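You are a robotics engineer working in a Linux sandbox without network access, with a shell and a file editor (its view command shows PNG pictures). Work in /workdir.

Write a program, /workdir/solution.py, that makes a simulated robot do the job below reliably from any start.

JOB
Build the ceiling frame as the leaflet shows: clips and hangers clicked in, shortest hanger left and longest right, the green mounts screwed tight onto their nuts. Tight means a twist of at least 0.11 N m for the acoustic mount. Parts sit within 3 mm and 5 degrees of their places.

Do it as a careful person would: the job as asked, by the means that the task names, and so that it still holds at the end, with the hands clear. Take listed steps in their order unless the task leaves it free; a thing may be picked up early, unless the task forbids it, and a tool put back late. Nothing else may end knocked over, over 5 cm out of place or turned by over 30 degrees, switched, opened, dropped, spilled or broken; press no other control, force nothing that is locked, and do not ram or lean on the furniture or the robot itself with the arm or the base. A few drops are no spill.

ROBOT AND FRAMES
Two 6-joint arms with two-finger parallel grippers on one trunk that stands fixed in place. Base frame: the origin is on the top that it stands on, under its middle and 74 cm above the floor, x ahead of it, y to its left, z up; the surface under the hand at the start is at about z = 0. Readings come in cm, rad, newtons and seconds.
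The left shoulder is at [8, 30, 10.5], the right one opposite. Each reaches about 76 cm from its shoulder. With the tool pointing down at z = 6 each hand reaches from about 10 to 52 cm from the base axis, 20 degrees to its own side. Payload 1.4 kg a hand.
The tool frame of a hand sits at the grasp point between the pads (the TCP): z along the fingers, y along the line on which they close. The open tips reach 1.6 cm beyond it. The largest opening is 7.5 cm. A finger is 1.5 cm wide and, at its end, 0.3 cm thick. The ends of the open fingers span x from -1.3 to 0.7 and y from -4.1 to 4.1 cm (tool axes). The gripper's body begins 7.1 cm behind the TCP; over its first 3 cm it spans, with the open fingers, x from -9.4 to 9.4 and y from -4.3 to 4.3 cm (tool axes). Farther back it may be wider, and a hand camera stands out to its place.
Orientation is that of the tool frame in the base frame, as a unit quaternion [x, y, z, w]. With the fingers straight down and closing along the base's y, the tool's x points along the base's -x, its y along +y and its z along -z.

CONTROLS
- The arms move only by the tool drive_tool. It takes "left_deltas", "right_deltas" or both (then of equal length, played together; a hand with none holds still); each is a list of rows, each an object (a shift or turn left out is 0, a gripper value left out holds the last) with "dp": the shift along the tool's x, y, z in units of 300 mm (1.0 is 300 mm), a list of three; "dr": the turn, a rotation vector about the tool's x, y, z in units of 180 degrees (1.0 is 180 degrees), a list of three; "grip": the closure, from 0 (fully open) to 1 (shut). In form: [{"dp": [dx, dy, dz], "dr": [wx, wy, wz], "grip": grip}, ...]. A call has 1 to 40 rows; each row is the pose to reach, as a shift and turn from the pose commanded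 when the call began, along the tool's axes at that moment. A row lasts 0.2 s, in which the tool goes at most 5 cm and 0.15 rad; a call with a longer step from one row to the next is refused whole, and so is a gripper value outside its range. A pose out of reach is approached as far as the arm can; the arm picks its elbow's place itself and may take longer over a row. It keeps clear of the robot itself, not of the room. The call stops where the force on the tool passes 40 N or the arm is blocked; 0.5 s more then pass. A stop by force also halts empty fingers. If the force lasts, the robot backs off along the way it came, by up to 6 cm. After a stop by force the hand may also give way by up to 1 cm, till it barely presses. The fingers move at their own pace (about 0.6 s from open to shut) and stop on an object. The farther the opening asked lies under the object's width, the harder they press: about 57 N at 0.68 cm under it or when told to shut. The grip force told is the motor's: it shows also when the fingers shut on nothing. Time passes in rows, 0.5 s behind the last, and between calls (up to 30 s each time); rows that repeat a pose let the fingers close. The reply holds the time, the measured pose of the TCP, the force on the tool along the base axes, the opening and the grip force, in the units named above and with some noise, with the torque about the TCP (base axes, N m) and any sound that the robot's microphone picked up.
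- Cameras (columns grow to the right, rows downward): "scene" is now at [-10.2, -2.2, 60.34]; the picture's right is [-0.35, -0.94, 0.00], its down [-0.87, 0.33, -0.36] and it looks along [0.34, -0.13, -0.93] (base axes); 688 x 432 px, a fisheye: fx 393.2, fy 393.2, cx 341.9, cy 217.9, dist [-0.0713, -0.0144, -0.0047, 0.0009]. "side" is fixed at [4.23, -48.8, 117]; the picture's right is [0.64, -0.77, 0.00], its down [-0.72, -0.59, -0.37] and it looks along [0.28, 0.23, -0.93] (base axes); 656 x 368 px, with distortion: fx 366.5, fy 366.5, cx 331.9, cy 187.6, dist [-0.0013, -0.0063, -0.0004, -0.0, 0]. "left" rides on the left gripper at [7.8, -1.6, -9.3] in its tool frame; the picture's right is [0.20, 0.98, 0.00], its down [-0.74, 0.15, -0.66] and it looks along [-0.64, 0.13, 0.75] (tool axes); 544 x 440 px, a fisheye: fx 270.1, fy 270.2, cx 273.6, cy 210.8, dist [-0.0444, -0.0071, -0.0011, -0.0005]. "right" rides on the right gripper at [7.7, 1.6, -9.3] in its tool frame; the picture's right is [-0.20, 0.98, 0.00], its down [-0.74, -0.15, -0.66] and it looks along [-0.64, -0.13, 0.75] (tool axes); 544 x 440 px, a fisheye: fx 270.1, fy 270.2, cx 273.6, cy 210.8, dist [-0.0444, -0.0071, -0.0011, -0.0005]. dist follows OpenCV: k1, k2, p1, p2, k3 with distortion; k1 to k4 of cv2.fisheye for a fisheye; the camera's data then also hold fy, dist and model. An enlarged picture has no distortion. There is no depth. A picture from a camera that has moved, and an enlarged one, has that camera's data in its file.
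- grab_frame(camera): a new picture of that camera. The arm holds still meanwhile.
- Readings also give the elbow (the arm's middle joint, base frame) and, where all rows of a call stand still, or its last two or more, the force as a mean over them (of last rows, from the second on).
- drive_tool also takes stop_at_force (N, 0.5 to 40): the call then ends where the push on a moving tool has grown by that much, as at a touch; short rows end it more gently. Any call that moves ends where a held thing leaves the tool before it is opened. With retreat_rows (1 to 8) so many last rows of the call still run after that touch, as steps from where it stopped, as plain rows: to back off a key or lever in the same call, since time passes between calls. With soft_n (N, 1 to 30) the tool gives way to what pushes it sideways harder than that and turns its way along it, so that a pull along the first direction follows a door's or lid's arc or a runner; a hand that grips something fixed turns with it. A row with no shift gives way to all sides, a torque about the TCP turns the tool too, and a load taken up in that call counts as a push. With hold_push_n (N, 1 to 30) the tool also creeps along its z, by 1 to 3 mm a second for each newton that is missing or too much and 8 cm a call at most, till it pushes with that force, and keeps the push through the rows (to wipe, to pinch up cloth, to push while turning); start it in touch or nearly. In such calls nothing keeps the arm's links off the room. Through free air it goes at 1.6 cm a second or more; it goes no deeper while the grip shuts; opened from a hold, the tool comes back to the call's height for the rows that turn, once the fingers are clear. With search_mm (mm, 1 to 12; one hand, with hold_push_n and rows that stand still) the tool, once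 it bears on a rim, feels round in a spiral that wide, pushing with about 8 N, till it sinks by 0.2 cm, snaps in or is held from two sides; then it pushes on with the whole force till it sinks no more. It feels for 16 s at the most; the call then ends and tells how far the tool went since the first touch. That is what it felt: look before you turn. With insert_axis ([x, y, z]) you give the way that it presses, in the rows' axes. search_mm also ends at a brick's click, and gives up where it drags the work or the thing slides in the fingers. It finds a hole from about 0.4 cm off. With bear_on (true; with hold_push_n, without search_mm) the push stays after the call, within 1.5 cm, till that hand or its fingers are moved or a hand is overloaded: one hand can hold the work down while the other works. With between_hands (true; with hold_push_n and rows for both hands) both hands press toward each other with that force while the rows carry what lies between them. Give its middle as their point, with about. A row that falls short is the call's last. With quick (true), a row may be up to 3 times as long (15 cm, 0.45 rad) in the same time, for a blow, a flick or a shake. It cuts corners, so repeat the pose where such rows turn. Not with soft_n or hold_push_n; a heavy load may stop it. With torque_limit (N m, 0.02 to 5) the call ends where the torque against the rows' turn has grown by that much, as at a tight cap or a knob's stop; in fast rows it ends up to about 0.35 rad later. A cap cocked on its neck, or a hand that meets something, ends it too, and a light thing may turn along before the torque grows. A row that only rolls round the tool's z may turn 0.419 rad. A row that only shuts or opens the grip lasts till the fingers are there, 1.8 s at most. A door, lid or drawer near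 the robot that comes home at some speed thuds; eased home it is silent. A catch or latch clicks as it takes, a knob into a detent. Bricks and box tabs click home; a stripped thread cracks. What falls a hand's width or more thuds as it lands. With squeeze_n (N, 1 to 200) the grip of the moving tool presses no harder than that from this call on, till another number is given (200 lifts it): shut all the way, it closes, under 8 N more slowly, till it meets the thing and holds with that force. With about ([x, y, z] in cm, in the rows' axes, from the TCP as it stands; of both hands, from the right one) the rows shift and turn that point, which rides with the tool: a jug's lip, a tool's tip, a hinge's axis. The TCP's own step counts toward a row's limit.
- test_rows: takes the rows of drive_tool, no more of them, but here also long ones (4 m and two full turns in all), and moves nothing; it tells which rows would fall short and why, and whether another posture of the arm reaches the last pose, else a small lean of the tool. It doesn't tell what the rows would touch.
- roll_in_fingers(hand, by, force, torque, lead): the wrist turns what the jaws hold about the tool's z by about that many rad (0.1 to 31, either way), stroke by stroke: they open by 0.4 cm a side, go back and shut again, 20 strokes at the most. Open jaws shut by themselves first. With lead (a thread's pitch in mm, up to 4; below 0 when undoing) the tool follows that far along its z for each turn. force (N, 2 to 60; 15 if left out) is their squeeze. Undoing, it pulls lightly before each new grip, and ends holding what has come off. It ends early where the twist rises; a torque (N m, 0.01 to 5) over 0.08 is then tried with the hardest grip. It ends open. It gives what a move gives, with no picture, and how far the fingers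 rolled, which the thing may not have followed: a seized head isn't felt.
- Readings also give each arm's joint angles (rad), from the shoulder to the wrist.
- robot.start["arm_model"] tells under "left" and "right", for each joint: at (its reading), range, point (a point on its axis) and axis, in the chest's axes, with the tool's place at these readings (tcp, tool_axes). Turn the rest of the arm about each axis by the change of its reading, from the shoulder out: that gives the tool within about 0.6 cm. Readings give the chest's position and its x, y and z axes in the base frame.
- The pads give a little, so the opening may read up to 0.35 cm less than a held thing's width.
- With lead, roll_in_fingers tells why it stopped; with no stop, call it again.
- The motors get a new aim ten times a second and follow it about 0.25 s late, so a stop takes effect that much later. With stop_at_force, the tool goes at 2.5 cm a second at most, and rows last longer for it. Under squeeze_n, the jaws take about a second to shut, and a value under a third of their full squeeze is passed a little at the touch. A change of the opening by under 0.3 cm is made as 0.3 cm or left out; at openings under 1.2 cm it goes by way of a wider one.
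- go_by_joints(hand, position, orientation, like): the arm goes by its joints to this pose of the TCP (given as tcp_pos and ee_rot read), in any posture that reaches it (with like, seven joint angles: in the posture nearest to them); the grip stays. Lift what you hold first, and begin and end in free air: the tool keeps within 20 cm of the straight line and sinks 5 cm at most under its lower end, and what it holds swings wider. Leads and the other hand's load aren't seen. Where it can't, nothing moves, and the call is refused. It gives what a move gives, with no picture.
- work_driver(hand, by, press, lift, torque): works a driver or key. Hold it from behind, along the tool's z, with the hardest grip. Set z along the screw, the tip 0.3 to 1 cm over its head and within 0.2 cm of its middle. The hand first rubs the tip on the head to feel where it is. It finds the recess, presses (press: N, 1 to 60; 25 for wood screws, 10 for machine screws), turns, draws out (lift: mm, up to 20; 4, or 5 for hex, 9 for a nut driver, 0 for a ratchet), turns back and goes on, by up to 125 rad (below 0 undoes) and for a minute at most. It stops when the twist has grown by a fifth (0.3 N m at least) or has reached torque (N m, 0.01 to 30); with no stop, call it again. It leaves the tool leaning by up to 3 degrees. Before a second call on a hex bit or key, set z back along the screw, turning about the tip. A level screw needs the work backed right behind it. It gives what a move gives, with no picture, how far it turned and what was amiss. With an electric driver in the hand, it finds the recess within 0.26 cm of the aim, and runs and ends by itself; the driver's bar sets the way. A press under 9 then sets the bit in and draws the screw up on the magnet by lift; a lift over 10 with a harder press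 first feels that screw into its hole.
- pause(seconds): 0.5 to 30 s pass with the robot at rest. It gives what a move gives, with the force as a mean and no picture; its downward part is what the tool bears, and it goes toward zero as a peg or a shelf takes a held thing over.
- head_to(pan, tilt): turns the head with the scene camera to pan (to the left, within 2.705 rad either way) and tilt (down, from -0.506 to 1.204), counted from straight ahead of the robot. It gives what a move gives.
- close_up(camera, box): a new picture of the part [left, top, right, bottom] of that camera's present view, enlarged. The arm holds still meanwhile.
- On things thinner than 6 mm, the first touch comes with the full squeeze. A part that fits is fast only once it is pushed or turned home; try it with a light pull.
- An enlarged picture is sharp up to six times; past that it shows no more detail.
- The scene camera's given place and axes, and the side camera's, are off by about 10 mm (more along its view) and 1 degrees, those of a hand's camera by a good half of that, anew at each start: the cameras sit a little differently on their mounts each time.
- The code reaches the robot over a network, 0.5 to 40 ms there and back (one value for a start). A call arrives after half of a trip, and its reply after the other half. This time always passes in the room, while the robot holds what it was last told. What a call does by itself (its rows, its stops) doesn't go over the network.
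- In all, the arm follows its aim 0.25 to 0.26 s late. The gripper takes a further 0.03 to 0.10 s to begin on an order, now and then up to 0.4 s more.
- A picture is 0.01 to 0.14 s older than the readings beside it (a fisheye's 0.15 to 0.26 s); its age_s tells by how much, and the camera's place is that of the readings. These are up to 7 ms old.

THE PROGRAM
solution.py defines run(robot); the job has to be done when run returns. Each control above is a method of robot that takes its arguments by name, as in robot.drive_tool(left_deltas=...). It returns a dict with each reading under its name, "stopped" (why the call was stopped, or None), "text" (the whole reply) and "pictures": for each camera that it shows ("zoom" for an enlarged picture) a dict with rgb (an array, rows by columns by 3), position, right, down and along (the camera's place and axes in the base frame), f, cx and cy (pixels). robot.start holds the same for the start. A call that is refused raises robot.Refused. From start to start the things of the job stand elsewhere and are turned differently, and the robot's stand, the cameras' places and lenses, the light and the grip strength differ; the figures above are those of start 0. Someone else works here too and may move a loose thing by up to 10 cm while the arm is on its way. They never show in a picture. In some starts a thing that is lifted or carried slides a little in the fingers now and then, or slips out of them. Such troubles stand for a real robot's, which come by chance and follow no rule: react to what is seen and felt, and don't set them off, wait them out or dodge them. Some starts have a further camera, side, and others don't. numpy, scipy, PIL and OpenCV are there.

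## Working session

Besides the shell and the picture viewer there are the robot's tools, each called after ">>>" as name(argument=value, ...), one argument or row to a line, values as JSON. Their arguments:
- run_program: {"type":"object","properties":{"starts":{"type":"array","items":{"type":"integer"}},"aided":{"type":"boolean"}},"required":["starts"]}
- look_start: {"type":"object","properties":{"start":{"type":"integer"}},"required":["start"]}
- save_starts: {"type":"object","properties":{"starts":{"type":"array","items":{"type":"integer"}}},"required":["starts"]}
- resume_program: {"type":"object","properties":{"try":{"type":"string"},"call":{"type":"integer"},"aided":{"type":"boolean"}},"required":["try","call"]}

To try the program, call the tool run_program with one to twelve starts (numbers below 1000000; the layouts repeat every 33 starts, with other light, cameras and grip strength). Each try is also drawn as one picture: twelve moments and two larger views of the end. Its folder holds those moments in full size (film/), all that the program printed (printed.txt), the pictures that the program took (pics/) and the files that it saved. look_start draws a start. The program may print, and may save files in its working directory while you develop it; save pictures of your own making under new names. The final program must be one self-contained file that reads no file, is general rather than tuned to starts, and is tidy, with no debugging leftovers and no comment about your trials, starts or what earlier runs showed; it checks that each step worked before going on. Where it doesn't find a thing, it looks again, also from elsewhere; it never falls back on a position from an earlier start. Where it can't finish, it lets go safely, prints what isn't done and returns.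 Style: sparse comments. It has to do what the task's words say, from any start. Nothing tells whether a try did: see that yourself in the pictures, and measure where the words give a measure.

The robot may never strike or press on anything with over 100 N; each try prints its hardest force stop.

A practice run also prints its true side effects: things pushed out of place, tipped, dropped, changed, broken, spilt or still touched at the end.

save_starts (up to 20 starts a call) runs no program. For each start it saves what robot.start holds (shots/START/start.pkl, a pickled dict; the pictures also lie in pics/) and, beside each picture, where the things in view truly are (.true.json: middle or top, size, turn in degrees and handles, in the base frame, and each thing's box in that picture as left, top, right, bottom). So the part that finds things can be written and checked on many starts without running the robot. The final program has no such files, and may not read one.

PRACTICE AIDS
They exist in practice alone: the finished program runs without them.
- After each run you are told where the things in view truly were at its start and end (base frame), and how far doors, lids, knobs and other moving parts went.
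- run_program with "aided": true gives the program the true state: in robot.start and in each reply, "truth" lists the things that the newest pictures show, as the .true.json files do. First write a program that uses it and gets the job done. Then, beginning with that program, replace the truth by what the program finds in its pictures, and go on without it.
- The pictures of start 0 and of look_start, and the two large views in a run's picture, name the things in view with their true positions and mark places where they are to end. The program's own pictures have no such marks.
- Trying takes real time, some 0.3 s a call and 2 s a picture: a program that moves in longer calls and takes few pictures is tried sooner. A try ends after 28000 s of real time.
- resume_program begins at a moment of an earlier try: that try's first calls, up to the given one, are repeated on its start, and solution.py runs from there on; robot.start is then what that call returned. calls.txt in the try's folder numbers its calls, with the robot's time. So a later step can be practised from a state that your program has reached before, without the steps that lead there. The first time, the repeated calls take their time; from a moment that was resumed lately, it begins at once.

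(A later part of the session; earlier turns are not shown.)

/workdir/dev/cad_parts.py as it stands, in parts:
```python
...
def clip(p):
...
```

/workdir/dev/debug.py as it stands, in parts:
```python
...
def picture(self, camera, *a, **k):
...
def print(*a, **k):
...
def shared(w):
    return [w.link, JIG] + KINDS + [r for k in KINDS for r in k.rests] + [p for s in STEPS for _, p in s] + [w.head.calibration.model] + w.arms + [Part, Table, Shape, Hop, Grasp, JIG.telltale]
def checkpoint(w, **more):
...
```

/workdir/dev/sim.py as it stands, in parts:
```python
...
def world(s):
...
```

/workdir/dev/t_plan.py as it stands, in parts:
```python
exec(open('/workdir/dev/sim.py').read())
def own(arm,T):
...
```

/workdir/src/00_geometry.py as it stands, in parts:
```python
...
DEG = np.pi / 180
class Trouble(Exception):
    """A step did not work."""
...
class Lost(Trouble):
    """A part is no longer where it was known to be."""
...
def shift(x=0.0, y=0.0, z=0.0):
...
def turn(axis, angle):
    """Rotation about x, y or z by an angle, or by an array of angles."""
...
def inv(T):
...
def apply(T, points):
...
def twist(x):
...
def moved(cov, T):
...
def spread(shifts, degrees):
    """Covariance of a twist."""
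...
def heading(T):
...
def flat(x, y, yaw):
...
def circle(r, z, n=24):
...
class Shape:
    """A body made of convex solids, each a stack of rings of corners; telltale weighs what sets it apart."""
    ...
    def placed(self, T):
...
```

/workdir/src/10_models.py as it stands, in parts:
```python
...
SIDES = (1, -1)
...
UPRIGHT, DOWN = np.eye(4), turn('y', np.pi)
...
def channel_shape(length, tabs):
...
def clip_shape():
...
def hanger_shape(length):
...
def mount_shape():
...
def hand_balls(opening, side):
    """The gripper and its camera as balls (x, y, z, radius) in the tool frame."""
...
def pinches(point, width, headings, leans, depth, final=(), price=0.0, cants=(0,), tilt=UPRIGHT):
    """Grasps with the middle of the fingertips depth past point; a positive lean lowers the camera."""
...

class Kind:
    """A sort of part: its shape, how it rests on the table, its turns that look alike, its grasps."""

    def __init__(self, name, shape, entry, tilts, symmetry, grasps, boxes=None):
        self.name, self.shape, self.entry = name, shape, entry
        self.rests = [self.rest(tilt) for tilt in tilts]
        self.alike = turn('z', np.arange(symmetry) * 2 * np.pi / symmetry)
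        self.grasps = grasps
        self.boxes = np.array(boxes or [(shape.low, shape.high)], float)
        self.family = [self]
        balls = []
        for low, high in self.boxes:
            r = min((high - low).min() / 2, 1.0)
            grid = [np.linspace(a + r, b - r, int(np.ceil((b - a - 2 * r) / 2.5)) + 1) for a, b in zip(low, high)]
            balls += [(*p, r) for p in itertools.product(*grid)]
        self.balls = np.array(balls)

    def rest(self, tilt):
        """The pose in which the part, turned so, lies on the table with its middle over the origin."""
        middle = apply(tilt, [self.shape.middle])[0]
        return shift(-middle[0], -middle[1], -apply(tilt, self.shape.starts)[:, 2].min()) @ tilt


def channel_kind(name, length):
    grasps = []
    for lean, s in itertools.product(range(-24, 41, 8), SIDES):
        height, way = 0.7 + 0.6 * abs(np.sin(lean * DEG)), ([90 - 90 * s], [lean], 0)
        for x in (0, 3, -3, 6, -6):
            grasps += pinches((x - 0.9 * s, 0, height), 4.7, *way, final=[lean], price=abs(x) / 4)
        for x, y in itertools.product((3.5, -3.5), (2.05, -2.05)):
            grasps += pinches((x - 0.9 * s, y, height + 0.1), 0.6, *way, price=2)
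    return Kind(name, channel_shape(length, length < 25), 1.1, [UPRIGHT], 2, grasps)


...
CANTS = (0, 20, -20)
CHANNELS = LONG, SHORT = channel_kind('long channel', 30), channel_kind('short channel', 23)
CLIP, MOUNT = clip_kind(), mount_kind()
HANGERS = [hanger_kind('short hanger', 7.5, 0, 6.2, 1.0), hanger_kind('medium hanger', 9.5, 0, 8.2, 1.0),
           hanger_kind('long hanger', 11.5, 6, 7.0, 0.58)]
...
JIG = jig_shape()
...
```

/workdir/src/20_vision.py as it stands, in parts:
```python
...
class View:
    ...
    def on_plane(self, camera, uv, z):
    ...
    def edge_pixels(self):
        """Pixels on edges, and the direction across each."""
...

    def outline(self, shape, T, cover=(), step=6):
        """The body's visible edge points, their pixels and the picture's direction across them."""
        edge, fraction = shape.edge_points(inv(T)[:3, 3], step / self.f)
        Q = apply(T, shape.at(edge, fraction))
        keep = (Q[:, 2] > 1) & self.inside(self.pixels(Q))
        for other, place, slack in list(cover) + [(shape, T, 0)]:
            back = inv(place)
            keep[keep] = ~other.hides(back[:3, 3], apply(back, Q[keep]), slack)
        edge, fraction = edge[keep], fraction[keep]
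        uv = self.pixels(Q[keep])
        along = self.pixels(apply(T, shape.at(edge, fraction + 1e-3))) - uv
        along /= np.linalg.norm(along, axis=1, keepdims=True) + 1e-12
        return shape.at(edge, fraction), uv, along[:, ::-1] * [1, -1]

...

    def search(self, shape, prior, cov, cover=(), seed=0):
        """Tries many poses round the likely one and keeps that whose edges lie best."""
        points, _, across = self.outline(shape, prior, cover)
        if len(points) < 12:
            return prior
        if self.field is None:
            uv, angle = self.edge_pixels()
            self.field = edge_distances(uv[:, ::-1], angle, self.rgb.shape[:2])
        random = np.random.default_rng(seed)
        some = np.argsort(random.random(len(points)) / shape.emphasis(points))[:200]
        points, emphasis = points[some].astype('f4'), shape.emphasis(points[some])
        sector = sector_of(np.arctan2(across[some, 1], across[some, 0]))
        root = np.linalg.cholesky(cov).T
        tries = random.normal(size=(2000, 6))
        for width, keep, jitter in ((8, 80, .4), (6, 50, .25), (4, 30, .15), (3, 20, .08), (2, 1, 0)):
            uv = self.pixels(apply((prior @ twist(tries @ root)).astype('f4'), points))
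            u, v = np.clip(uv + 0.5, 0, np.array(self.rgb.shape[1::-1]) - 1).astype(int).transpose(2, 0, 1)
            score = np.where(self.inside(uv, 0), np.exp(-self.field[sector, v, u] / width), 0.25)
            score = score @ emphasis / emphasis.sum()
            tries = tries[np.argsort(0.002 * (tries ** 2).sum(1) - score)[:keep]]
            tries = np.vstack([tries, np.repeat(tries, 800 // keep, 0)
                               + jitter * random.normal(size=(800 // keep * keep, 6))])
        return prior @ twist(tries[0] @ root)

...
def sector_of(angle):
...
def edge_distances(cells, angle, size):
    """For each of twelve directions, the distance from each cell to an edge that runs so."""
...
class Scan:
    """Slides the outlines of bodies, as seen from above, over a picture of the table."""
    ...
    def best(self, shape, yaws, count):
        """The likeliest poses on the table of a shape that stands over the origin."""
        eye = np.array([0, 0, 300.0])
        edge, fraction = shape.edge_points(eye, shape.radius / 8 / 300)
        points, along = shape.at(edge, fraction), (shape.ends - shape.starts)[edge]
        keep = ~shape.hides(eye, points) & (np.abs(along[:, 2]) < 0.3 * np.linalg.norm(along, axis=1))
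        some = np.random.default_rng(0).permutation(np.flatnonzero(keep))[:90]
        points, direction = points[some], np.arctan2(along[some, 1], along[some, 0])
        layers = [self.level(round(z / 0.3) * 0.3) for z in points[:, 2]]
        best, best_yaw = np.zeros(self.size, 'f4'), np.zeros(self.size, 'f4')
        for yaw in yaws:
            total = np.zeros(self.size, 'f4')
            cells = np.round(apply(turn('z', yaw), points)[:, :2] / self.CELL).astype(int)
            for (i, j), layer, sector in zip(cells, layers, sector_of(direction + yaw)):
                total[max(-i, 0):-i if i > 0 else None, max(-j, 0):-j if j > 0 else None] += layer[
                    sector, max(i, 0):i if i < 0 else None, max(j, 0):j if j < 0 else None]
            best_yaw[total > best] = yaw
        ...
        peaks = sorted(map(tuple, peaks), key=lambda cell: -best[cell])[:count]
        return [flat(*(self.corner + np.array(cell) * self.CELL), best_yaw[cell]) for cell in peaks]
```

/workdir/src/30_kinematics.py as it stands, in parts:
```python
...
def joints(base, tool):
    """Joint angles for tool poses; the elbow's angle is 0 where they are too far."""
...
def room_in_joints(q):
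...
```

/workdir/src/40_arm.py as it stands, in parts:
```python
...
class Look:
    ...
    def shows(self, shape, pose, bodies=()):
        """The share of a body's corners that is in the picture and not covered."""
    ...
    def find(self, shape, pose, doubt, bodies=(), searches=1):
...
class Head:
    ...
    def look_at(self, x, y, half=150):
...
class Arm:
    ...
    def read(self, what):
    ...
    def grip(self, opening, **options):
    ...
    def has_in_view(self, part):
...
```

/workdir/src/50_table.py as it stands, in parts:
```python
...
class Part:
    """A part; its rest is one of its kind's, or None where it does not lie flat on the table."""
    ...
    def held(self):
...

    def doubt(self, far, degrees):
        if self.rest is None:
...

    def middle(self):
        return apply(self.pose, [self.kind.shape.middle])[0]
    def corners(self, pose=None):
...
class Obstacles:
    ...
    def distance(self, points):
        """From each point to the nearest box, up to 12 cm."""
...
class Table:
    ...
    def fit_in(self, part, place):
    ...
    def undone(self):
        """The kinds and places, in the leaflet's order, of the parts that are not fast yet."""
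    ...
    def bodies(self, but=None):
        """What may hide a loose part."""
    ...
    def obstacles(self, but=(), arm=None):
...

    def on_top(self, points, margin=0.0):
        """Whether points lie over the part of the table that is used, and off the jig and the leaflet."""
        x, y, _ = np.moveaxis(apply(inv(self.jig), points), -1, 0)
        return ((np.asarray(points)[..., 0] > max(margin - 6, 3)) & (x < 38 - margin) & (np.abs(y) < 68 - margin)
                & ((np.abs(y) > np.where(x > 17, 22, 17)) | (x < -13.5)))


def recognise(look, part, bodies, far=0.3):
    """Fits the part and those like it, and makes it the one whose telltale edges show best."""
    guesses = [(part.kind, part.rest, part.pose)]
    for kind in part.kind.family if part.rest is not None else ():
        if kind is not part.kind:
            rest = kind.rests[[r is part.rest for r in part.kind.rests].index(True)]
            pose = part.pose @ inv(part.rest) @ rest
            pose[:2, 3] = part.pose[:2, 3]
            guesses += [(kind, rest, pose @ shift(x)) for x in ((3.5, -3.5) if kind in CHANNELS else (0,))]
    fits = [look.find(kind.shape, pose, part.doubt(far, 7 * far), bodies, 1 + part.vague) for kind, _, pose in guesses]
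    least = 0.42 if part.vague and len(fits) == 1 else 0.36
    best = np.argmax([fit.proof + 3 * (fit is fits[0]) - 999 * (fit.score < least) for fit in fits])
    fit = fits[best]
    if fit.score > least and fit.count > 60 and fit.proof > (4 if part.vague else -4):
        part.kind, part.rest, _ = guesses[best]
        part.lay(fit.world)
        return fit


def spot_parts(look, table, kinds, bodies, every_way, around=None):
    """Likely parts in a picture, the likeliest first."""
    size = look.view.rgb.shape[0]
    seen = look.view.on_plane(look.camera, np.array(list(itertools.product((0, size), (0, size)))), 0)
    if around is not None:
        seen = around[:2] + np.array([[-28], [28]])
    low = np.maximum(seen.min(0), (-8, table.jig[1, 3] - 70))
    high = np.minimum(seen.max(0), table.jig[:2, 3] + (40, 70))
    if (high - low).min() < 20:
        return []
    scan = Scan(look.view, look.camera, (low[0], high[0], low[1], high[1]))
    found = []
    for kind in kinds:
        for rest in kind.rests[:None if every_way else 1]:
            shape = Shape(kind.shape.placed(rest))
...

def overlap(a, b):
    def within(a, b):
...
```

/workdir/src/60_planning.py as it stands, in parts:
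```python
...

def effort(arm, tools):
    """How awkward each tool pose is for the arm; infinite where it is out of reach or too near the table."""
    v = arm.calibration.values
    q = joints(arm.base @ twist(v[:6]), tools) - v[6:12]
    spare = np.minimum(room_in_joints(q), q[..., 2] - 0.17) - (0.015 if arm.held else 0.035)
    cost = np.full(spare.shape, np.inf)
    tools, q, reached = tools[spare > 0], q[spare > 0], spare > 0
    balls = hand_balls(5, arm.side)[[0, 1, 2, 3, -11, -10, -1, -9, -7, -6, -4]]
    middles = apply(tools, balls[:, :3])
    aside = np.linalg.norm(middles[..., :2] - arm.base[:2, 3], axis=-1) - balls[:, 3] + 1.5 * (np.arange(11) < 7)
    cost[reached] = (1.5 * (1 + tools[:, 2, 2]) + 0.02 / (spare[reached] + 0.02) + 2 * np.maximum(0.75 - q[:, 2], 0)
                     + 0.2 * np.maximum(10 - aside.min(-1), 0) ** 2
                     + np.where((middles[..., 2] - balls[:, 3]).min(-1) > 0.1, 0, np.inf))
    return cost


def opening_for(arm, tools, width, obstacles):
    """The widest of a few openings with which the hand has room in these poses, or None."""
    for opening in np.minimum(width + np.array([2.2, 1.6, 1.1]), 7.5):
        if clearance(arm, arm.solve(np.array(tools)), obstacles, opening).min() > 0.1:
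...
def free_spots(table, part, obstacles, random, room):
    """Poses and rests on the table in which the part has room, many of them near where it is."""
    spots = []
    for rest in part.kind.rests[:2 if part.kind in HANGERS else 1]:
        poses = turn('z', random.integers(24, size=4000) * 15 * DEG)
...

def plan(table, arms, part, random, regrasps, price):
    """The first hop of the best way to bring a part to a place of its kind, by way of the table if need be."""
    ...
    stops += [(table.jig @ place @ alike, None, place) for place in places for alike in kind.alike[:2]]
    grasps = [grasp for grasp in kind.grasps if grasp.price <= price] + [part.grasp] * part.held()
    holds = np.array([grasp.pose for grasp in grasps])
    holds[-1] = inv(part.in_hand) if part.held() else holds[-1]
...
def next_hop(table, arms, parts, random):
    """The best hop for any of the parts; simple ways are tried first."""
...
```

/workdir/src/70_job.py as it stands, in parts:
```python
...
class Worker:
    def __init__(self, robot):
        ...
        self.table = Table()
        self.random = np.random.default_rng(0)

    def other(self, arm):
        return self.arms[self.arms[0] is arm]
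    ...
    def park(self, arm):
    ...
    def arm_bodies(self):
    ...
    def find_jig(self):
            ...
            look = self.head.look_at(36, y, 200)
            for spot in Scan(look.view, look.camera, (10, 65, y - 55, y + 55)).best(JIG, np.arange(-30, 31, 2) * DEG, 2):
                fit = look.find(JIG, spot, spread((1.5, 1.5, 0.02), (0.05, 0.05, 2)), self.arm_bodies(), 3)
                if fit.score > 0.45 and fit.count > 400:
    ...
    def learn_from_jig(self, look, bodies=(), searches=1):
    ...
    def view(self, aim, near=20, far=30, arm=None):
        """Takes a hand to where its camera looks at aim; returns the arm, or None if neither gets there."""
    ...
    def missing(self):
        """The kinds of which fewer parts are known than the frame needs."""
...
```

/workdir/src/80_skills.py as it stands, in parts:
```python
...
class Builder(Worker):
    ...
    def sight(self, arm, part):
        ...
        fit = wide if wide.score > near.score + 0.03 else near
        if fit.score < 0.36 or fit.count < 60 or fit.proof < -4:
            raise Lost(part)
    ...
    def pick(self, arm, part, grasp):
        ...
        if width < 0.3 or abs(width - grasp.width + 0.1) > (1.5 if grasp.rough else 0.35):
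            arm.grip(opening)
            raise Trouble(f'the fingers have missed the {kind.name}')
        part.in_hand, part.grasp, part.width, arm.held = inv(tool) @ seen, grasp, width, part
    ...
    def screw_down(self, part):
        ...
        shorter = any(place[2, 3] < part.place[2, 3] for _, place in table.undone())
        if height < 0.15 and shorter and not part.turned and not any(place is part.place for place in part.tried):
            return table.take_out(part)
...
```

```bash
cd /workdir && python3 - <<'E'
def sub(f,a,b):
    s=open(f).read(); assert s.count(a)==1,(f,a,s.count(a)); open(f,'w').write(s.replace(a,b))
def between(f,a,b,new):
    s=open(f).read(); i=s.index(a); j=s.index(b,i) if b else len(s); open(f,'w').write(s[:i]+new+s[j:])
M='src/10_models.py'
between(M,'class Kind:','        balls = []','''class Kind:
    """A sort of part. Its odd rests and grasps are for when it has fallen; least is the score of a true sighting."""

    def __init__(self, name, shape, least, entry, symmetry, tilts, grasps, odd_tilts=(), odd_grasps=(), boxes=None):
        self.name, self.shape, self.least, self.entry = name, shape, least, entry
        self.alike = turn('z', np.arange(symmetry) * 2 * np.pi / symmetry)
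        self.rests = [self.rest(tilt) for tilt in tilts]
        self.all_rests = self.rests + [self.rest(tilt) for tilt in odd_tilts]
        self.grasps, self.all_grasps = grasps, grasps + list(odd_grasps)
        self.boxes = np.array(boxes or [(shape.low, shape.high)], float)
        self.family = [self]
''')
between(M,"    return Kind(name, channel_shape","CANTS = ",'''    return Kind(name, channel_shape(length, length < 25), 0.42, 1.1, 2, [UPRIGHT], grasps)


def clip_kind():
    grasps = pinches((0, 0, 2.1), 5.4, (90, 270), range(-36, 55, 6), 0.5, final=range(-30, 43))
    grasps += pinches((0, 0, 2.95), 4.2, (0, 180), range(-36, 61, 6), 0.7)
    grasps += pinches((0, 0, 2.4), 5.4, (70, 90, 110, 250, 270, 290), (40, 46, 52), 0.5, price=2, cants=CANTS)
    odd = pinches((0, 0, 1.8), 5.4, (90, 270), range(60, 320, 8), 0.5, price=0.3)
    for s in SIDES:
        odd += pinches((2.57 * s, 0, 1.7), 4.2, (0, 180), range(0, 360, 8), 0.5, price=0.5)
    return Kind('clip', clip_shape(), 0.44, 2.9, 2, [UPRIGHT], grasps,
                [DOWN, turn('x', np.pi / 2), turn('y', np.pi / 2)], odd)


def hanger_kind(name, length, droop, hold, width):
    lying, on_wall = turn('y', (90 + droop) * DEG), turn('y', (90 + 1.45 * droop) * DEG) @ turn('z', np.pi / 2)
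    grasps = pinches((0, 0, length - 1.3), 1.0, (0, 180), range(-30, 43, 6), 0.6, final=range(-30, 43))
    grasps += pinches((0, 0, hold), width, (0, 180), range(52, 141, 8), 0.4)
    grasps += pinches((-0.4, 0, 1.8), 3.4, (0, 180), range(-24, 49, 8), 0.4, price=2, tilt=lying)
    grasps += pinches((-0.9, 0, 1.6), 4.0, [h for h in range(0, 360, 30) if h % 180], range(16, 49, 8), 0.4,
                      price=3, tilt=lying)
    odd = pinches((0, 0, hold), width, (60, 90, 120, 240, 270, 300), range(4, 141, 8), 0.4, price=0.3)
    odd += pinches((0, 0, 1.7), 3.4, (0, 180), range(48, 313, 12), 0.4, price=0.6)
    odd += pinches((0, 0, 2.9), 2.6, (90, 270), [*range(48, 133, 12), *range(228, 313, 12)], 0.4, price=0.6)
    boxes = [((-1.3, -1.7, 0), (1.3, 1.7, 3.1)), ((-0.5, -0.5, 3.1), (0.5, 0.5, length))]
    return Kind(name, hanger_shape(length), 0.32, 1.75, 2, [lying, UPRIGHT], grasps, [on_wall], odd, boxes)


def mount_kind():
    grasps = pinches((0, 0, 2.75), 3.8, range(0, 360, 15), range(0, 57, 8), 0.8, final=range(41))
    grasps += pinches((0, 0, 2.5), 3.8, range(0, 360, 8), (46, 52), 0.7, price=2, cants=CANTS)
    odd = pinches((0, 0, 2.75), 3.8, (0, 180), [*range(64, 137, 8), *range(-136, -23, 8)], 0.6, price=0.3)
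    odd += pinches((0, 0, 0.15), 3.16, range(0, 360, 15), range(-180, -123, 8), 0.6, price=0.3)
    odd += pinches((0, 0, 0.15), 3.16, range(0, 360, 15), (132, 140, 148), 0.6, price=0.3)
    return Kind('mount', mount_shape(), 0.42, 1.0, 24, [UPRIGHT], grasps, [DOWN, turn('y', 83 * DEG)], odd)


''')

T='src/50_table.py'
between(T,'    def doubt(self','    def middle(self)','''    def fallen(self):
        return not any(self.rest is rest for rest in self.kind.rests)

    def doubt(self, far, degrees):
        if self.rest is None:
            return spread(far, degrees)
        along = 2.5 if self.vague and self.kind in CHANNELS else far
        return moved(spread((along, far, 0.06), (0.6, 0.8, degrees)), inv(self.rest))

    def lay(self, pose):
        self.pose = pose
        if self.rest is not None:
            T = pose @ self.kind.alike @ inv(self.rest)
            T = T[np.argmax(T[:, 2, 2] - 0.02 * (np.arange(len(T)) > 0))]
            self.pose = flat(*T[:2, 3], heading(T)) @ self.rest

''')
between(T,'    def on_top(self','def overlap(','''    def on_top(self, points, margin=0.0):
        """Whether points lie over the table, and off the jig and the leaflet."""
        x, y, _ = np.moveaxis(apply(inv(self.jig), points), -1, 0)
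        return ((np.asarray(points)[..., 0] > margin - 5) & (x < 36 - margin) & (np.abs(y) < 62.5 - margin)
                & ((np.abs(y) > np.where(x > 17.5, 21, 17)) | (x < -13.5) | (np.abs(x - 15.5) < 2)))


def recognise(look, part, bodies, far, leniency=0.0):
    """Fits the part and those like it, and makes it the one whose telltale edges show best."""
    guesses = [(part.kind, part.rest, part.pose)]
    for kind in part.kind.family:
        if kind is not part.kind:
            rest, pose = None, part.pose
            if part.rest is not None:
                rest = kind.all_rests[[r is part.rest for r in part.kind.all_rests].index(True)]
                pose = part.pose @ inv(part.rest) @ rest
                pose[:2, 3] = part.pose[:2, 3]
            guesses += [(kind, rest, pose @ shift(x)) for x in ((3.5, -3.5) if kind in CHANNELS else (0,))]
    fits = [look.find(kind.shape, pose, part.doubt(far, 7 * far), bodies, 2) for kind, _, pose in guesses]
    least = part.kind.least - leniency
    best = np.argmax([fit.proof + 3 * (fit is fits[0]) - 999 * (fit.score < least) for fit in fits])
    fit = fits[best]
    if fit.score > least and fit.count > 80 and fit.proof > 2:
        part.kind, part.rest, _ = guesses[best]
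        part.lay(fit.world)
        return fit


def best_first(found):
    return [part for score, part in sorted(found, key=lambda pair: -pair[0]) if score > 0.28]


def spot_parts(look, table, kinds, bodies, every_way, around=None):
    """Likely parts on the table in a picture."""
    size = look.view.rgb.shape[0]
    seen = look.view.on_plane(look.camera, np.array(list(itertools.product((0, size), (0, size)))), 0)
    if around is not None:
        seen = around[:2] + np.array([[-28], [28]])
    low = np.maximum(seen.min(0), (-8, table.jig[1, 3] - 66))
    high = np.minimum(seen.max(0), table.jig[:2, 3] + (40, 66))
    if (high - low).min() < 20:
        return []
    scan = Scan(look.view, look.camera, (low[0], high[0], low[1], high[1]))
    found = []
    for kind in kinds:
        for rest in kind.all_rests if every_way else kind.rests[:1]:
            shape = Shape(kind.shape.placed(rest))
            upright = rest[2, 2] ** 2 > 0.9
            yaws = np.arange(0, 2 * np.pi / (len(kind.alike) if upright else 1), 0.4 / shape.radius)
            spots = [spot for _, spot in scan.best(shape, yaws, 30) if table.on_top(spot[:3, 3])]
            for spot in spots[:8 if kind is CLIP else 5]:
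                part = Part(kind, rest, spot @ rest)
                if look.shows(kind.shape, part.pose, bodies) > 0.7:
                    fit = look.find(kind.shape, part.pose, part.doubt(0.3, 30 / shape.radius), bodies, kind in CHANNELS)
                    part.lay(fit.world)
                    found.append((fit.score, part))
    return best_first(found)


def spot_on_frame(look, table, kinds):
    """Likely parts that lie any way up on the jig, found among the edges that the frame does not account for."""
    look.view.disregard(table.frame, inv(look.camera) @ table.jig)
    x, y = table.jig[:2, 3]
    scan = Scan(look.view, look.camera, (x - 20, x + 20, y - 23, y + 23))
    found = []
    for kind in kinds:
        seeds = []
        for tilt in kind.tumbles():
            pose = shift(z=2.2) @ kind.rest(tilt)
            yaws = np.arange(0, 2 * np.pi, 0.5 / kind.shape.radius)
            seeds += [(score, spot @ pose) for score, spot in scan.best(Shape(kind.shape.placed(pose)), yaws, 3)]
        poses = [pose for _, pose in sorted(seeds, key=lambda seed: -seed[0])[:30]]
        poses += [table.jig @ place @ shift(z=0.5) for other, place in table.undone() if other is kind]
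        for pose in poses:
            fit = look.find(kind.shape, pose, moved(spread((0.4, 0.4, 1.0), 8), inv(pose) @ shift(*pose[:3, 3])),
                            table.bodies(), 1)
            found.append((fit.score * min(fit.count / 60, 1), Part(kind, None, fit.world)))
    return best_first(found)


''')
sub(M,'''def channel_kind(''','''def channel_kind(''')
sub(M,'''        return shift(-middle[0], -middle[1], -apply(tilt, self.shape.starts)[:, 2].min()) @ tilt
''','''        return shift(-middle[0], -middle[1], -apply(tilt, self.shape.starts)[:, 2].min()) @ tilt

    def tumbles(self):
        """Tilts that come near to every way in which the part may lie on uneven ground."""
        leans = np.arange(0, 23 if self in CHANNELS else 181, 22.5) * DEG
        return [turn('y', lean) @ turn('z', roll) for lean in leans for roll in np.linspace(
            0, np.pi, 1 if self is MOUNT else max(2 * round(4 * np.sin(lean)), 1), endpoint=False)]
''')

V='src/20_vision.py'
sub(V,'''        return [flat(*(self.corner + np.array(cell) * self.CELL), best_yaw[cell]) for cell in peaks]''',
'''        return [(best[cell] / len(points), flat(*(self.corner + np.array(cell) * self.CELL), best_yaw[cell]))
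                for cell in peaks]''')
sub(V,'''        """The likeliest poses on the table of a shape that stands over the origin."""''','''        """The scores and poses of the likeliest spots for a shape that stands over the origin."""''')
sub(V,'''    def outline(self, shape''','''    def disregard(self, shape, T):
        """Forgets the edge pixels that lie along a body's edges."""
        _, known, across = self.outline(shape, T, step=1.5)
        far = edge_distances(np.round(known[:, ::-1]).astype(int), np.arctan2(across[:, 1], across[:, 0]),
                             self.rgb.shape[:2])
        uv, angle = self.edge_pixels()
        keep = far[sector_of(angle), uv[:, 1], uv[:, 0]] > 2.5
        self.edges, self.field = (uv[keep], angle[keep]), None

    def outline(self, shape''')

J='src/70_job.py'
sub(J,"""            for spot in Scan(look.view, look.camera, (10, 65, y - 55, y + 55)).best(JIG, np.arange(-30, 31, 2) * DEG, 2):
""","""            scan = Scan(look.view, look.camera, (10, 65, y - 55, y + 55))
            for _, spot in scan.best(JIG, np.arange(-30, 31, 2) * DEG, 2):
""")
between(J,'    def search(self',None,'''    def search(self, candidates, closer, arms=()):
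        """Adds the missing parts among the candidates that a closer picture bears out."""
        table = self.table
        for first in candidates[:24]:
            if first.kind in self.missing() and not any(overlap(first, known) for known in table.loose):
                rivals = [part for part in candidates if part.kind in first.kind.family
                          and np.linalg.norm(part.middle() - first.middle()) < 2.5][:4]
                look = closer(first.middle() + (first.corners() - first.middle()) * 1.3)
                fits = [(fit.score, part) for part in rivals
                        if (fit := recognise(look, part, [*arms, *table.bodies()], 0.3, 0.04))]
                for part in best_first(fits)[:1]:
                    if not any(overlap(part, known) for known in table.loose):
                        table.loose.append(part)

    def confirm(self):
        """Looks with the hand cameras at the parts that are vaguely known, and forgets what is not there."""
        table = self.table
        while vague := [part for part in table.loose if part.vague]:
            first = max(vague, key=lambda part: part.middle()[1])
            far = 24 if first.kind in CHANNELS else 18
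            for _ in range(2):
                arm = self.view(first.middle(), far, far + 10)
                for part in vague if arm else ():
                    if part.vague and (part is first or arm.has_in_view(part)):
                        part.vague = not recognise(arm.look(part.corners(), 50), part, table.bodies(but=part), 0.6)
                if not first.vague:
                    break
            else:
                table.loose.remove(first)

    def search_by_hand(self, spots):
        table = self.table
        for spot in spots:
            aim = np.r_[spot[:2], 1.0]
            if self.missing() and (arm := self.view(aim, 24, 34)):
                look = arm.look([aim], 200)
                self.search(spot_parts(look, table, self.missing(), [(table.frame, table.jig)], True, aim),
                            lambda points: arm.look(points, 50))
                self.confirm()

    def search_frame(self, spots):
        table = self.table
        for spot in spots:
            aim = apply(table.jig, [(*spot, 3)])[0]
            if self.missing() and (arm := self.view(aim, 24, 32)):
                look = arm.look(aim + circle(12, 0), 130)
                self.learn_from_jig(look, searches=2)
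                self.search(spot_on_frame(look, table, self.missing()), lambda points: arm.look(points, 50))
                self.confirm()

    def search_by_head(self, tiles, every_way):
        table = self.table
        for arm in self.arms if self.missing() else ():
            self.park(arm)
        for tile in tiles:
            if self.missing():
                look, arms = self.head.look_at(*tile), self.arm_bodies()
                if len(self.head.calibration.poses) < 6:
                    self.learn_from_jig(look, arms)
                self.search(spot_parts(look, table, self.missing(), arms + [(table.frame, table.jig)], every_way),
                            self.head.zoom, arms)
        self.confirm()

    def survey(self, near=None):
        """Looks over the table and the jig, from the place near outward, till no part is missing."""
        x, y = self.table.jig[:2, 3]
        tiles = [(x - 8, y)] + [(u, y + v) for v in (22, 48, -22, -48) for u in (18, 50)]
        spots = [(u, y + v * s) for s in SIDES for v in (52, 28) for u in (10, 30, 50)]
        spots += [(x - 24, y + 10), (x - 24, y - 10)]
        on_jig = [(u, v) for v in (9, -9) for u in (-5, 6)]
        if near is not None:
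            local = apply(inv(self.table.jig), [near])[0, :2]
            if (np.abs(local) < (15, 19)).all():
                self.search_frame([local.clip(-10, 10)])
            self.search_by_hand([near])
            tiles = [near[:2]] + sorted(tiles, key=lambda tile: np.linalg.norm(tile - near[:2]))
            spots.sort(key=lambda spot: np.linalg.norm(spot - near[:2]))
            on_jig.sort(key=lambda spot: np.linalg.norm(spot - local))
            if (np.abs(local) < (25, 30)).all():
                self.search_frame(on_jig[:2])
        self.search_by_head(tiles, self.surveyed)
        self.search_by_hand(spots)
        self.search_frame(on_jig if self.surveyed else ())
        self.surveyed = True
''')
sub(J,"        self.random = np.random.default_rng(0)\n","        self.random = np.random.default_rng(0)\n        self.surveyed = False\n")

P='src/60_planning.py'
between(P,'def effort(','def opening_for','''def effort(arm, tools):
    """How awkward each tool pose is for the arm; infinite where it is out of reach or too near the table."""
    cost = np.full(tools.shape[:-2], np.inf)
    where = np.array(tools[..., 2, 2] < -0.3)
    v = arm.calibration.values
    q = joints(arm.base @ twist(v[:6]), tools[where]) - v[6:12]
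    spare = np.minimum(room_in_joints(q), q[:, 2] - 0.17) - (0.015 if arm.held else 0.035)
    where[where.copy()] = spare > 0
    tools, q, spare = tools[where], q[spare > 0], spare[spare > 0]
    balls = hand_balls(5, arm.side)[[0, 1, 2, 3, -11, -10, -1, -9, -7, -6, -4]]
    middles = apply(tools, balls[:, :3])
    off_base = np.linalg.norm(middles[..., :2] - arm.base[:2, 3], axis=-1) - balls[:, 3] + 1.5 * (np.arange(11) < 7)
    cost[where] = (1.5 * (1 + tools[:, 2, 2]) + 0.02 / (spare + 0.02) + 2 * np.maximum(0.75 - q[:, 2], 0)
                   + 0.2 * np.maximum(10 - off_base.min(-1), 0) ** 2
                   + np.where((middles[..., 2] - balls[:, 3]).min(-1) > 0.1, 0, np.inf))
    return cost


''')
between(P,'    spots = []\n    for rest in part.kind.rests','def plan(','''    kind, spots = part.kind, []
    rests = kind.all_rests if part.fallen() else kind.rests
    for rest in rests:
        poses = turn('z', random.integers(24, size=4000) * 15 * DEG)
        poses[:, :2, 3] = random.uniform((8, -70), (56, 70), (4000, 2))
        poses[::4, :2, 3] = random.normal(part.middle()[:2], 9, (1000, 2))
        poses = poses @ rest @ random.choice(kind.alike, 4000)
        feet = apply(poses, kind.balls[:, :3]) * [1, 1, 0]
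        free = table.on_top(feet, 8).all(1) & (obstacles.distance(feet).min(1) > room)
        spots += [(pose, rest, None) for pose in poses[free][:(150 if kind is MOUNT else 300 if part.fallen() else 700)]]
    return spots


''')
sub(P,"    grasps = [grasp for grasp in kind.grasps if grasp.price <= price] + [part.grasp] * part.held()\n",
"    grasps = [grasp for grasp in (kind.all_grasps if part.fallen() else kind.grasps) if grasp.price <= price]\n    grasps += [part.grasp] * part.held()\n")
S='src/80_skills.py'
sub(S,"if fit.score < 0.36 or fit.count < 60 or fit.proof < -4:","if fit.score < part.kind.least - 0.04 or fit.count < 60 or fit.proof < -4:")
sub(S,"if height < 0.15 and shorter","if height < 0.24 and shorter")
sub(S,"""            arm.grip(opening)
            raise Trouble(f'the fingers have missed the {kind.name}')""","""            arm.grip(opening)
            raise Lost(part)""")
E
sed -i 's/\[r for k in KINDS for r in k.rests\] + \[p for s in STEPS for _, p in s\] + \[w.head.calibration.model\] + w.arms + \[Part, Table, Shape, Hop, Grasp, JIG.telltale\]/& + [r for k in KINDS for r in k.all_rests[len(k.rests):]]/' dev/debug.py
cat > /tmp/t_odd.py <<'E'
exec(open('/workdir/dev/sim.py').read())
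import resource
R=np.random.default_rng(1)
for s in (0,5):
  for kind in (CLIP,HANGERS[0],HANGERS[2],MOUNT):
    for ri,rest in enumerate(kind.all_rests):
        if ri<len(kind.rests): continue
        out=[]; t0=time.time()
        for trial in range(3):
            w=world(s); t=w.table
            while t.undone()[0][0] is not kind:
                k,pl=t.undone()[0]; p=next(p for p in t.loose if p.kind is k); t.fit_in(p,pl)
            part=next(p for p in t.loose if p.kind is kind); part.rest=rest
            part.pose=flat(R.uniform(15,50),t.jig[1,3]+R.choice([-1,1])*R.uniform(24,32),R.uniform(0,6.3))@rest
            t.loose=[p for p in t.loose if p is part or not np.linalg.norm(p.middle()-part.middle())<9]
            seq=''
            for _ in range(6):
                h=next_hop(t,w.arms,[part],w.random)
                if not h: seq+='FAIL'; break
                seq+='%s%d>%d%s '%(h.arm.name[0].upper(),np.arccos(-(part.pose@h.grasp.pose)[2,2])/DEG,np.arccos(-(h.pose@h.grasp.pose)[2,2])/DEG,'' if h.place is not None else '@%d'%[r is h.rest for r in kind.all_rests].index(True))
                if h.place is not None: break
                part.rest=h.rest; part.lay(h.pose)
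            out.append(seq)
        print(s,kind.name,ri,' | '.join(out),'%.0fs'%(time.time()-t0),resource.getrusage(0).ru_maxrss//1000,flush=True)
print([(k.name,len(k.tumbles()),len(k.all_grasps)) for k in (LONG,CLIP,HANGERS[0],MOUNT)])
E
python3 /tmp/t_odd.py
```

```text
0 clip 1 L40>50@2 L41>48@0 R6>6  | L40>50@2 R41>48@0 R6>6  | R40>50@2 L41>48@0 R6>6  11s 336
0 clip 2 L41>48@0 R6>6  | R1>1@2 R41>48@0 R0>0  | R1>1@2 R41>48@0 R6>6  6s 336
0 clip 3 R6>6@3 L41>48@0 R0>0  | R50>40@0 R6>6  | R35>54@0 R6>6  4s 336
0 short hanger 2 L37>52@1 R11>11  | R41>48@1 R11>11  | R21>68@1 R11>11  2s 336
0 long hanger 2 L2>2@2 L38>59@1 R11>11  | R38>59@1 R11>11  | R30>68@1 R11>11  4s 336
0 mount 1 L47>50@2 L37>48@0 R15>15  | L47>50@2 L37>48@0 R15>15  | L48>50@2 R37>48@0 R15>15  8s 336
0 mount 2 R3>3@2 R35>48@0 R15>15  | L4>4@2 L37>48@0 R15>15  | R35>47@0 R15>15  4s 336
5 clip 1 R44>45@3 R35>54@0 L6>6  | L40>50@2 R41>48@0 L6>6  | L40>50@2 R41>48@0 L6>6  11s 371
5 clip 2 R10>10@2 R41>48@0 L6>6  | R1>1@2 R41>48@0 L6>6  | L1>1@2 L41>48@0 L0>0  6s 371
5 clip 3 R49>40@0 L0>0  | R35>54@0 L0>0  | L29>29@3 L41>48@0 L6>6  4s 382
5 short hanger 2 L1>1@2 L37>52@1 L6>6  | L1>1@2 L37>52@1 L6>6  | L1>1@2 L37>52@1 L6>6  4s 382
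5 long hanger 2 L2>2@2 L38>59@1 L11>11  | L9>9@2 R38>59@1 L11>11  | L38>59@1 L11>11  6s 382
5 mount 1 R48>50@2 L37>48@0 L15>15  | L47>50@2 R35>48@0 L15>15  | L47>50@2 R35>48@0 L15>15  8s 382
5 mount 2 L43>39@0 L15>15  | R3>3@2 R35>48@0 L15>15  | L35>47@0 L15>15  4s 382
[('long channel', 5, 162), ('clip', 46, 366), ('short hanger', 46, 306), ('mount', 9, 776)]
```

```bash
cd /workdir && ls -la . src dev exp runs | head -120 && wc -l src/*.py
```

```text
.:
total 132
drwxr-xr-x 10 agent agent  4096 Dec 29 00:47 .
drwxr-xr-x 22 root  root   4096 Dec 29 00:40 ..
drwxr-xr-x  2 agent agent  4096 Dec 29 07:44 dev
drwxr-xr-x  2 agent agent  4096 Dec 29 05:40 exp
drwxr-xr-x  2 agent agent  4096 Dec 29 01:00 out
drwxr-xr-x  2 agent agent  4096 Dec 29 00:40 pics
drwxr-xr-x 57 agent agent  4096 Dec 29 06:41 runs
drwxr-xr-x 35 agent agent  4096 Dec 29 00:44 shots
-rw-r--r--  1 agent agent 92157 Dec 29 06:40 solution.py
drwxr-xr-x  2 agent agent  4096 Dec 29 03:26 src
drwxr-xr-x  3 agent agent  4096 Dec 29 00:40 start0

dev:
total 128
drwxr-xr-x  2 agent agent  4096 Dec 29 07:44 .
drwxr-xr-x 10 agent agent  4096 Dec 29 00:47 ..
-rw-r--r--  1 agent agent   287 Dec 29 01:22 build.py
-rw-r--r--  1 agent agent  2512 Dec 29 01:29 cad.py
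-rw-r--r--  1 agent agent  1605 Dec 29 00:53 cad_board.py
-rw-r--r--  1 agent agent  1065 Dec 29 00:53 cad_board2.py
-rw-r--r--  1 agent agent  1963 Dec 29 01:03 cad_f.py
-rw-r--r--  1 agent agent  1731 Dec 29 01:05 cad_f2.py
-rw-r--r--  1 agent agent  1433 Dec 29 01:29 cad_f3.py
-rw-r--r--  1 agent agent  3450 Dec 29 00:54 cad_parts.py
-rw-r--r--  1 agent agent   990 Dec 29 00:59 cal1.py
-rw-r--r--  1 agent agent  2274 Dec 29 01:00 cal2.py
-rw-r--r--  1 agent agent  1543 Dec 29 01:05 cal3.py
-rw-r--r--  1 agent agent   920 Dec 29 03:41 cmp.py
-rw-r--r--  1 agent agent  6156 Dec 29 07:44 debug.py
-rw-r--r--  1 agent agent   716 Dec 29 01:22 env.py
-rw-r--r--  1 agent agent  1146 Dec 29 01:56 fits.py
-rw-r--r--  1 agent agent 12727 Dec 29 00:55 geo0.py
-rw-r--r--  1 agent agent  1454 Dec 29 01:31 leaf.py
-rwxr-xr-x  1 agent agent   171 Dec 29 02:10 lg.sh
-rw-r--r--  1 agent agent   818 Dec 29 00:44 mont.py
-rw-r--r--  1 agent agent  1059 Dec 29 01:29 rect_f.py
-rw-r--r--  1 agent agent   486 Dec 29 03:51 refit.py
-rw-r--r--  1 agent agent  1130 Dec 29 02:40 sim.py
-rw-r--r--  1 agent agent  1751 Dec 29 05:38 t_plan.py
-rw-r--r--  1 agent agent  3112 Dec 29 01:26 t_survey.py
-rw-r--r--  1 agent agent  1611 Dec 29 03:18 t_why.py
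-rw-r--r--  1 agent agent  1628 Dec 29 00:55 u.py

exp:
total 56
drwxr-xr-x  2 agent agent 4096 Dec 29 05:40 .
drwxr-xr-x 10 agent agent 4096 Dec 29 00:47 ..
-rw-r--r--  1 agent agent 1583 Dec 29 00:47 base0.py
-rw-r--r--  1 agent agent 1431 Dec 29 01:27 collect1.py
-rw-r--r--  1 agent agent  970 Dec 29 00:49 ik.py
-rw-r--r--  1 agent agent  861 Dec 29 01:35 t1.py
-rw-r--r--  1 agent agent 1663 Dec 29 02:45 t2.py
-rw-r--r--  1 agent agent 1961 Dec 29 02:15 t3.py
-rw-r--r--  1 agent agent 1642 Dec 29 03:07 t4.py
-rw-r--r--  1 agent agent 1005 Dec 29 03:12 t5.py
-rw-r--r--  1 agent agent  117 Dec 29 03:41 t6.py
-rw-r--r--  1 agent agent 1101 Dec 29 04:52 t7.py
-rw-r--r--  1 agent agent 2286 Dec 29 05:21 t8.py
-rw-r--r--  1 agent agent  315 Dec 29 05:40 t9.py

runs:
total 336
drwxr-xr-x 57 agent agent  4096 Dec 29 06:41 .
drwxr-xr-x 10 agent agent  4096 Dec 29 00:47 ..
drwxr-xr-x  4 agent agent  4096 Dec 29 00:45 003_start1
drwxr-xr-x  4 agent agent  4096 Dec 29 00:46 004_start1
drwxr-xr-x  4 agent agent  4096 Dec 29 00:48 005_start1
drwxr-xr-x  4 agent agent  4096 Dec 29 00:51 006_start1
drwxr-xr-x  4 agent agent  4096 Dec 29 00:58 007_start0
drwxr-xr-x  4 agent agent  4096 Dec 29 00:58 007_start1
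drwxr-xr-x  4 agent agent  4096 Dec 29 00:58 007_start7
drwxr-xr-x  4 agent agent  4096 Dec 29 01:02 008_start7
drwxr-xr-x  4 agent agent  4096 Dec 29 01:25 009_start0
drwxr-xr-x  4 agent agent  4096 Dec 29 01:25 009_start11
drwxr-xr-x  4 agent agent  4096 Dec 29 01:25 009_start2
drwxr-xr-x  4 agent agent  4096 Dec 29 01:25 009_start20
drwxr-xr-x  4 agent agent  4096 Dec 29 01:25 009_start31
drwxr-xr-x  4 agent agent  4096 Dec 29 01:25 009_start5
drwxr-xr-x  4 agent agent  4096 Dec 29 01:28 010_start0
drwxr-xr-x  4 agent agent  4096 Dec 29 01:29 010_start11
drwxr-xr-x  4 agent agent  4096 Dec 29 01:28 010_start14
drwxr-xr-x  4 agent agent  4096 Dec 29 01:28 010_start20
drwxr-xr-x  4 agent agent  4096 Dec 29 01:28 010_start31
drwxr-xr-x  4 agent agent  4096 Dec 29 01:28 010_start5
drwxr-xr-x  4 agent agent  4096 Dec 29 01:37 011_start0
drwxr-xr-x  4 agent agent  4096 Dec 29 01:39 011_start31
drwxr-xr-x  4 agent agent  4096 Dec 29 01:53 012_start2
drwxr-xr-x  3 agent agent  4096 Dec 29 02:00 013_start2
drwxr-xr-x  3 agent agent  4096 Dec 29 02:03 014_start2
drwxr-xr-x  3 agent agent  4096 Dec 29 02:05 015_start2
drwxr-xr-x  4 agent agent  4096 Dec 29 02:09 016_start2
drwxr-xr-x  4 agent agent  4096 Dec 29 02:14 017_start2
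drwxr-xr-x  3 agent agent  4096 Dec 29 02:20 018_start2
drwxr-xr-x  4 agent agent  4096 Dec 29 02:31 019_start2
drwxr-xr-x  4 agent agent  4096 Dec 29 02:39 020_start2
drwxr-xr-x  4 agent agent  4096 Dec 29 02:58 021_start2
drwxr-xr-x  4 agent agent  4096 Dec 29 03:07 022_start2
drwxr-xr-x  4 agent agent  4096 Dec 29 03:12 023_start2
drwxr-xr-x  4 agent agent  4096 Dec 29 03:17 024_start2
drwxr-xr-x  4 agent agent  4096 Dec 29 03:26 025_start0
drwxr-xr-x  4 agent agent 12288 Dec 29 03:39 026_start0
drwxr-xr-x  4 agent agent  4096 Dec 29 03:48 027_start0
drwxr-xr-x  4 agent agent  4096 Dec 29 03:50 027_start21
drwxr-xr-x  4 agent agent  4096 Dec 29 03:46 027_start5
drwxr-xr-x  4 agent agent  4096 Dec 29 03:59 028_start0
drwxr-xr-x  4 agent agent  4096 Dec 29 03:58 028_start2
drwxr-xr-x  4 agent agent  4096 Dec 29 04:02 028_start21
drwxr-xr-x  4 agent agent  4096 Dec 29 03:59 028_start3
drwxr-xr-x  4 agent agent 12288 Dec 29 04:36 029_start0
drwxr-xr-x  4 agent agent 12288 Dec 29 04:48 029_start21
drwxr-xr-x  4 agent agent 12288 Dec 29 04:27 029_start3
drwxr-xr-x  4 agent agent  4096 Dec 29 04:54 030_start0
drwxr-xr-x  4 agent agent  4096 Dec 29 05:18 031_start0
drwxr-xr-x  4 agent agent  4096 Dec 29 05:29 032_start0
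drwxr-xr-x  4 agent agent 36864 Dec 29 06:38 033_start0
drwxr-xr-x  4 agent agent 12288 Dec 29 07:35 034_start34
drwxr-xr-x  4 agent agent 12288 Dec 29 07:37 034_start38
drwxr-xr-x  4 agent agent 20480 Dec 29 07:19 034_start41
  189 src/00_geometry.py
  188 src/10_models.py
  201 src/20_vision.py
   91 src/30_kinematics.py
  281 src/40_arm.py
  201 src/50_table.py
  183 src/60_planning.py
  209 src/70_job.py
  334 src/80_skills.py
 1877 total
```

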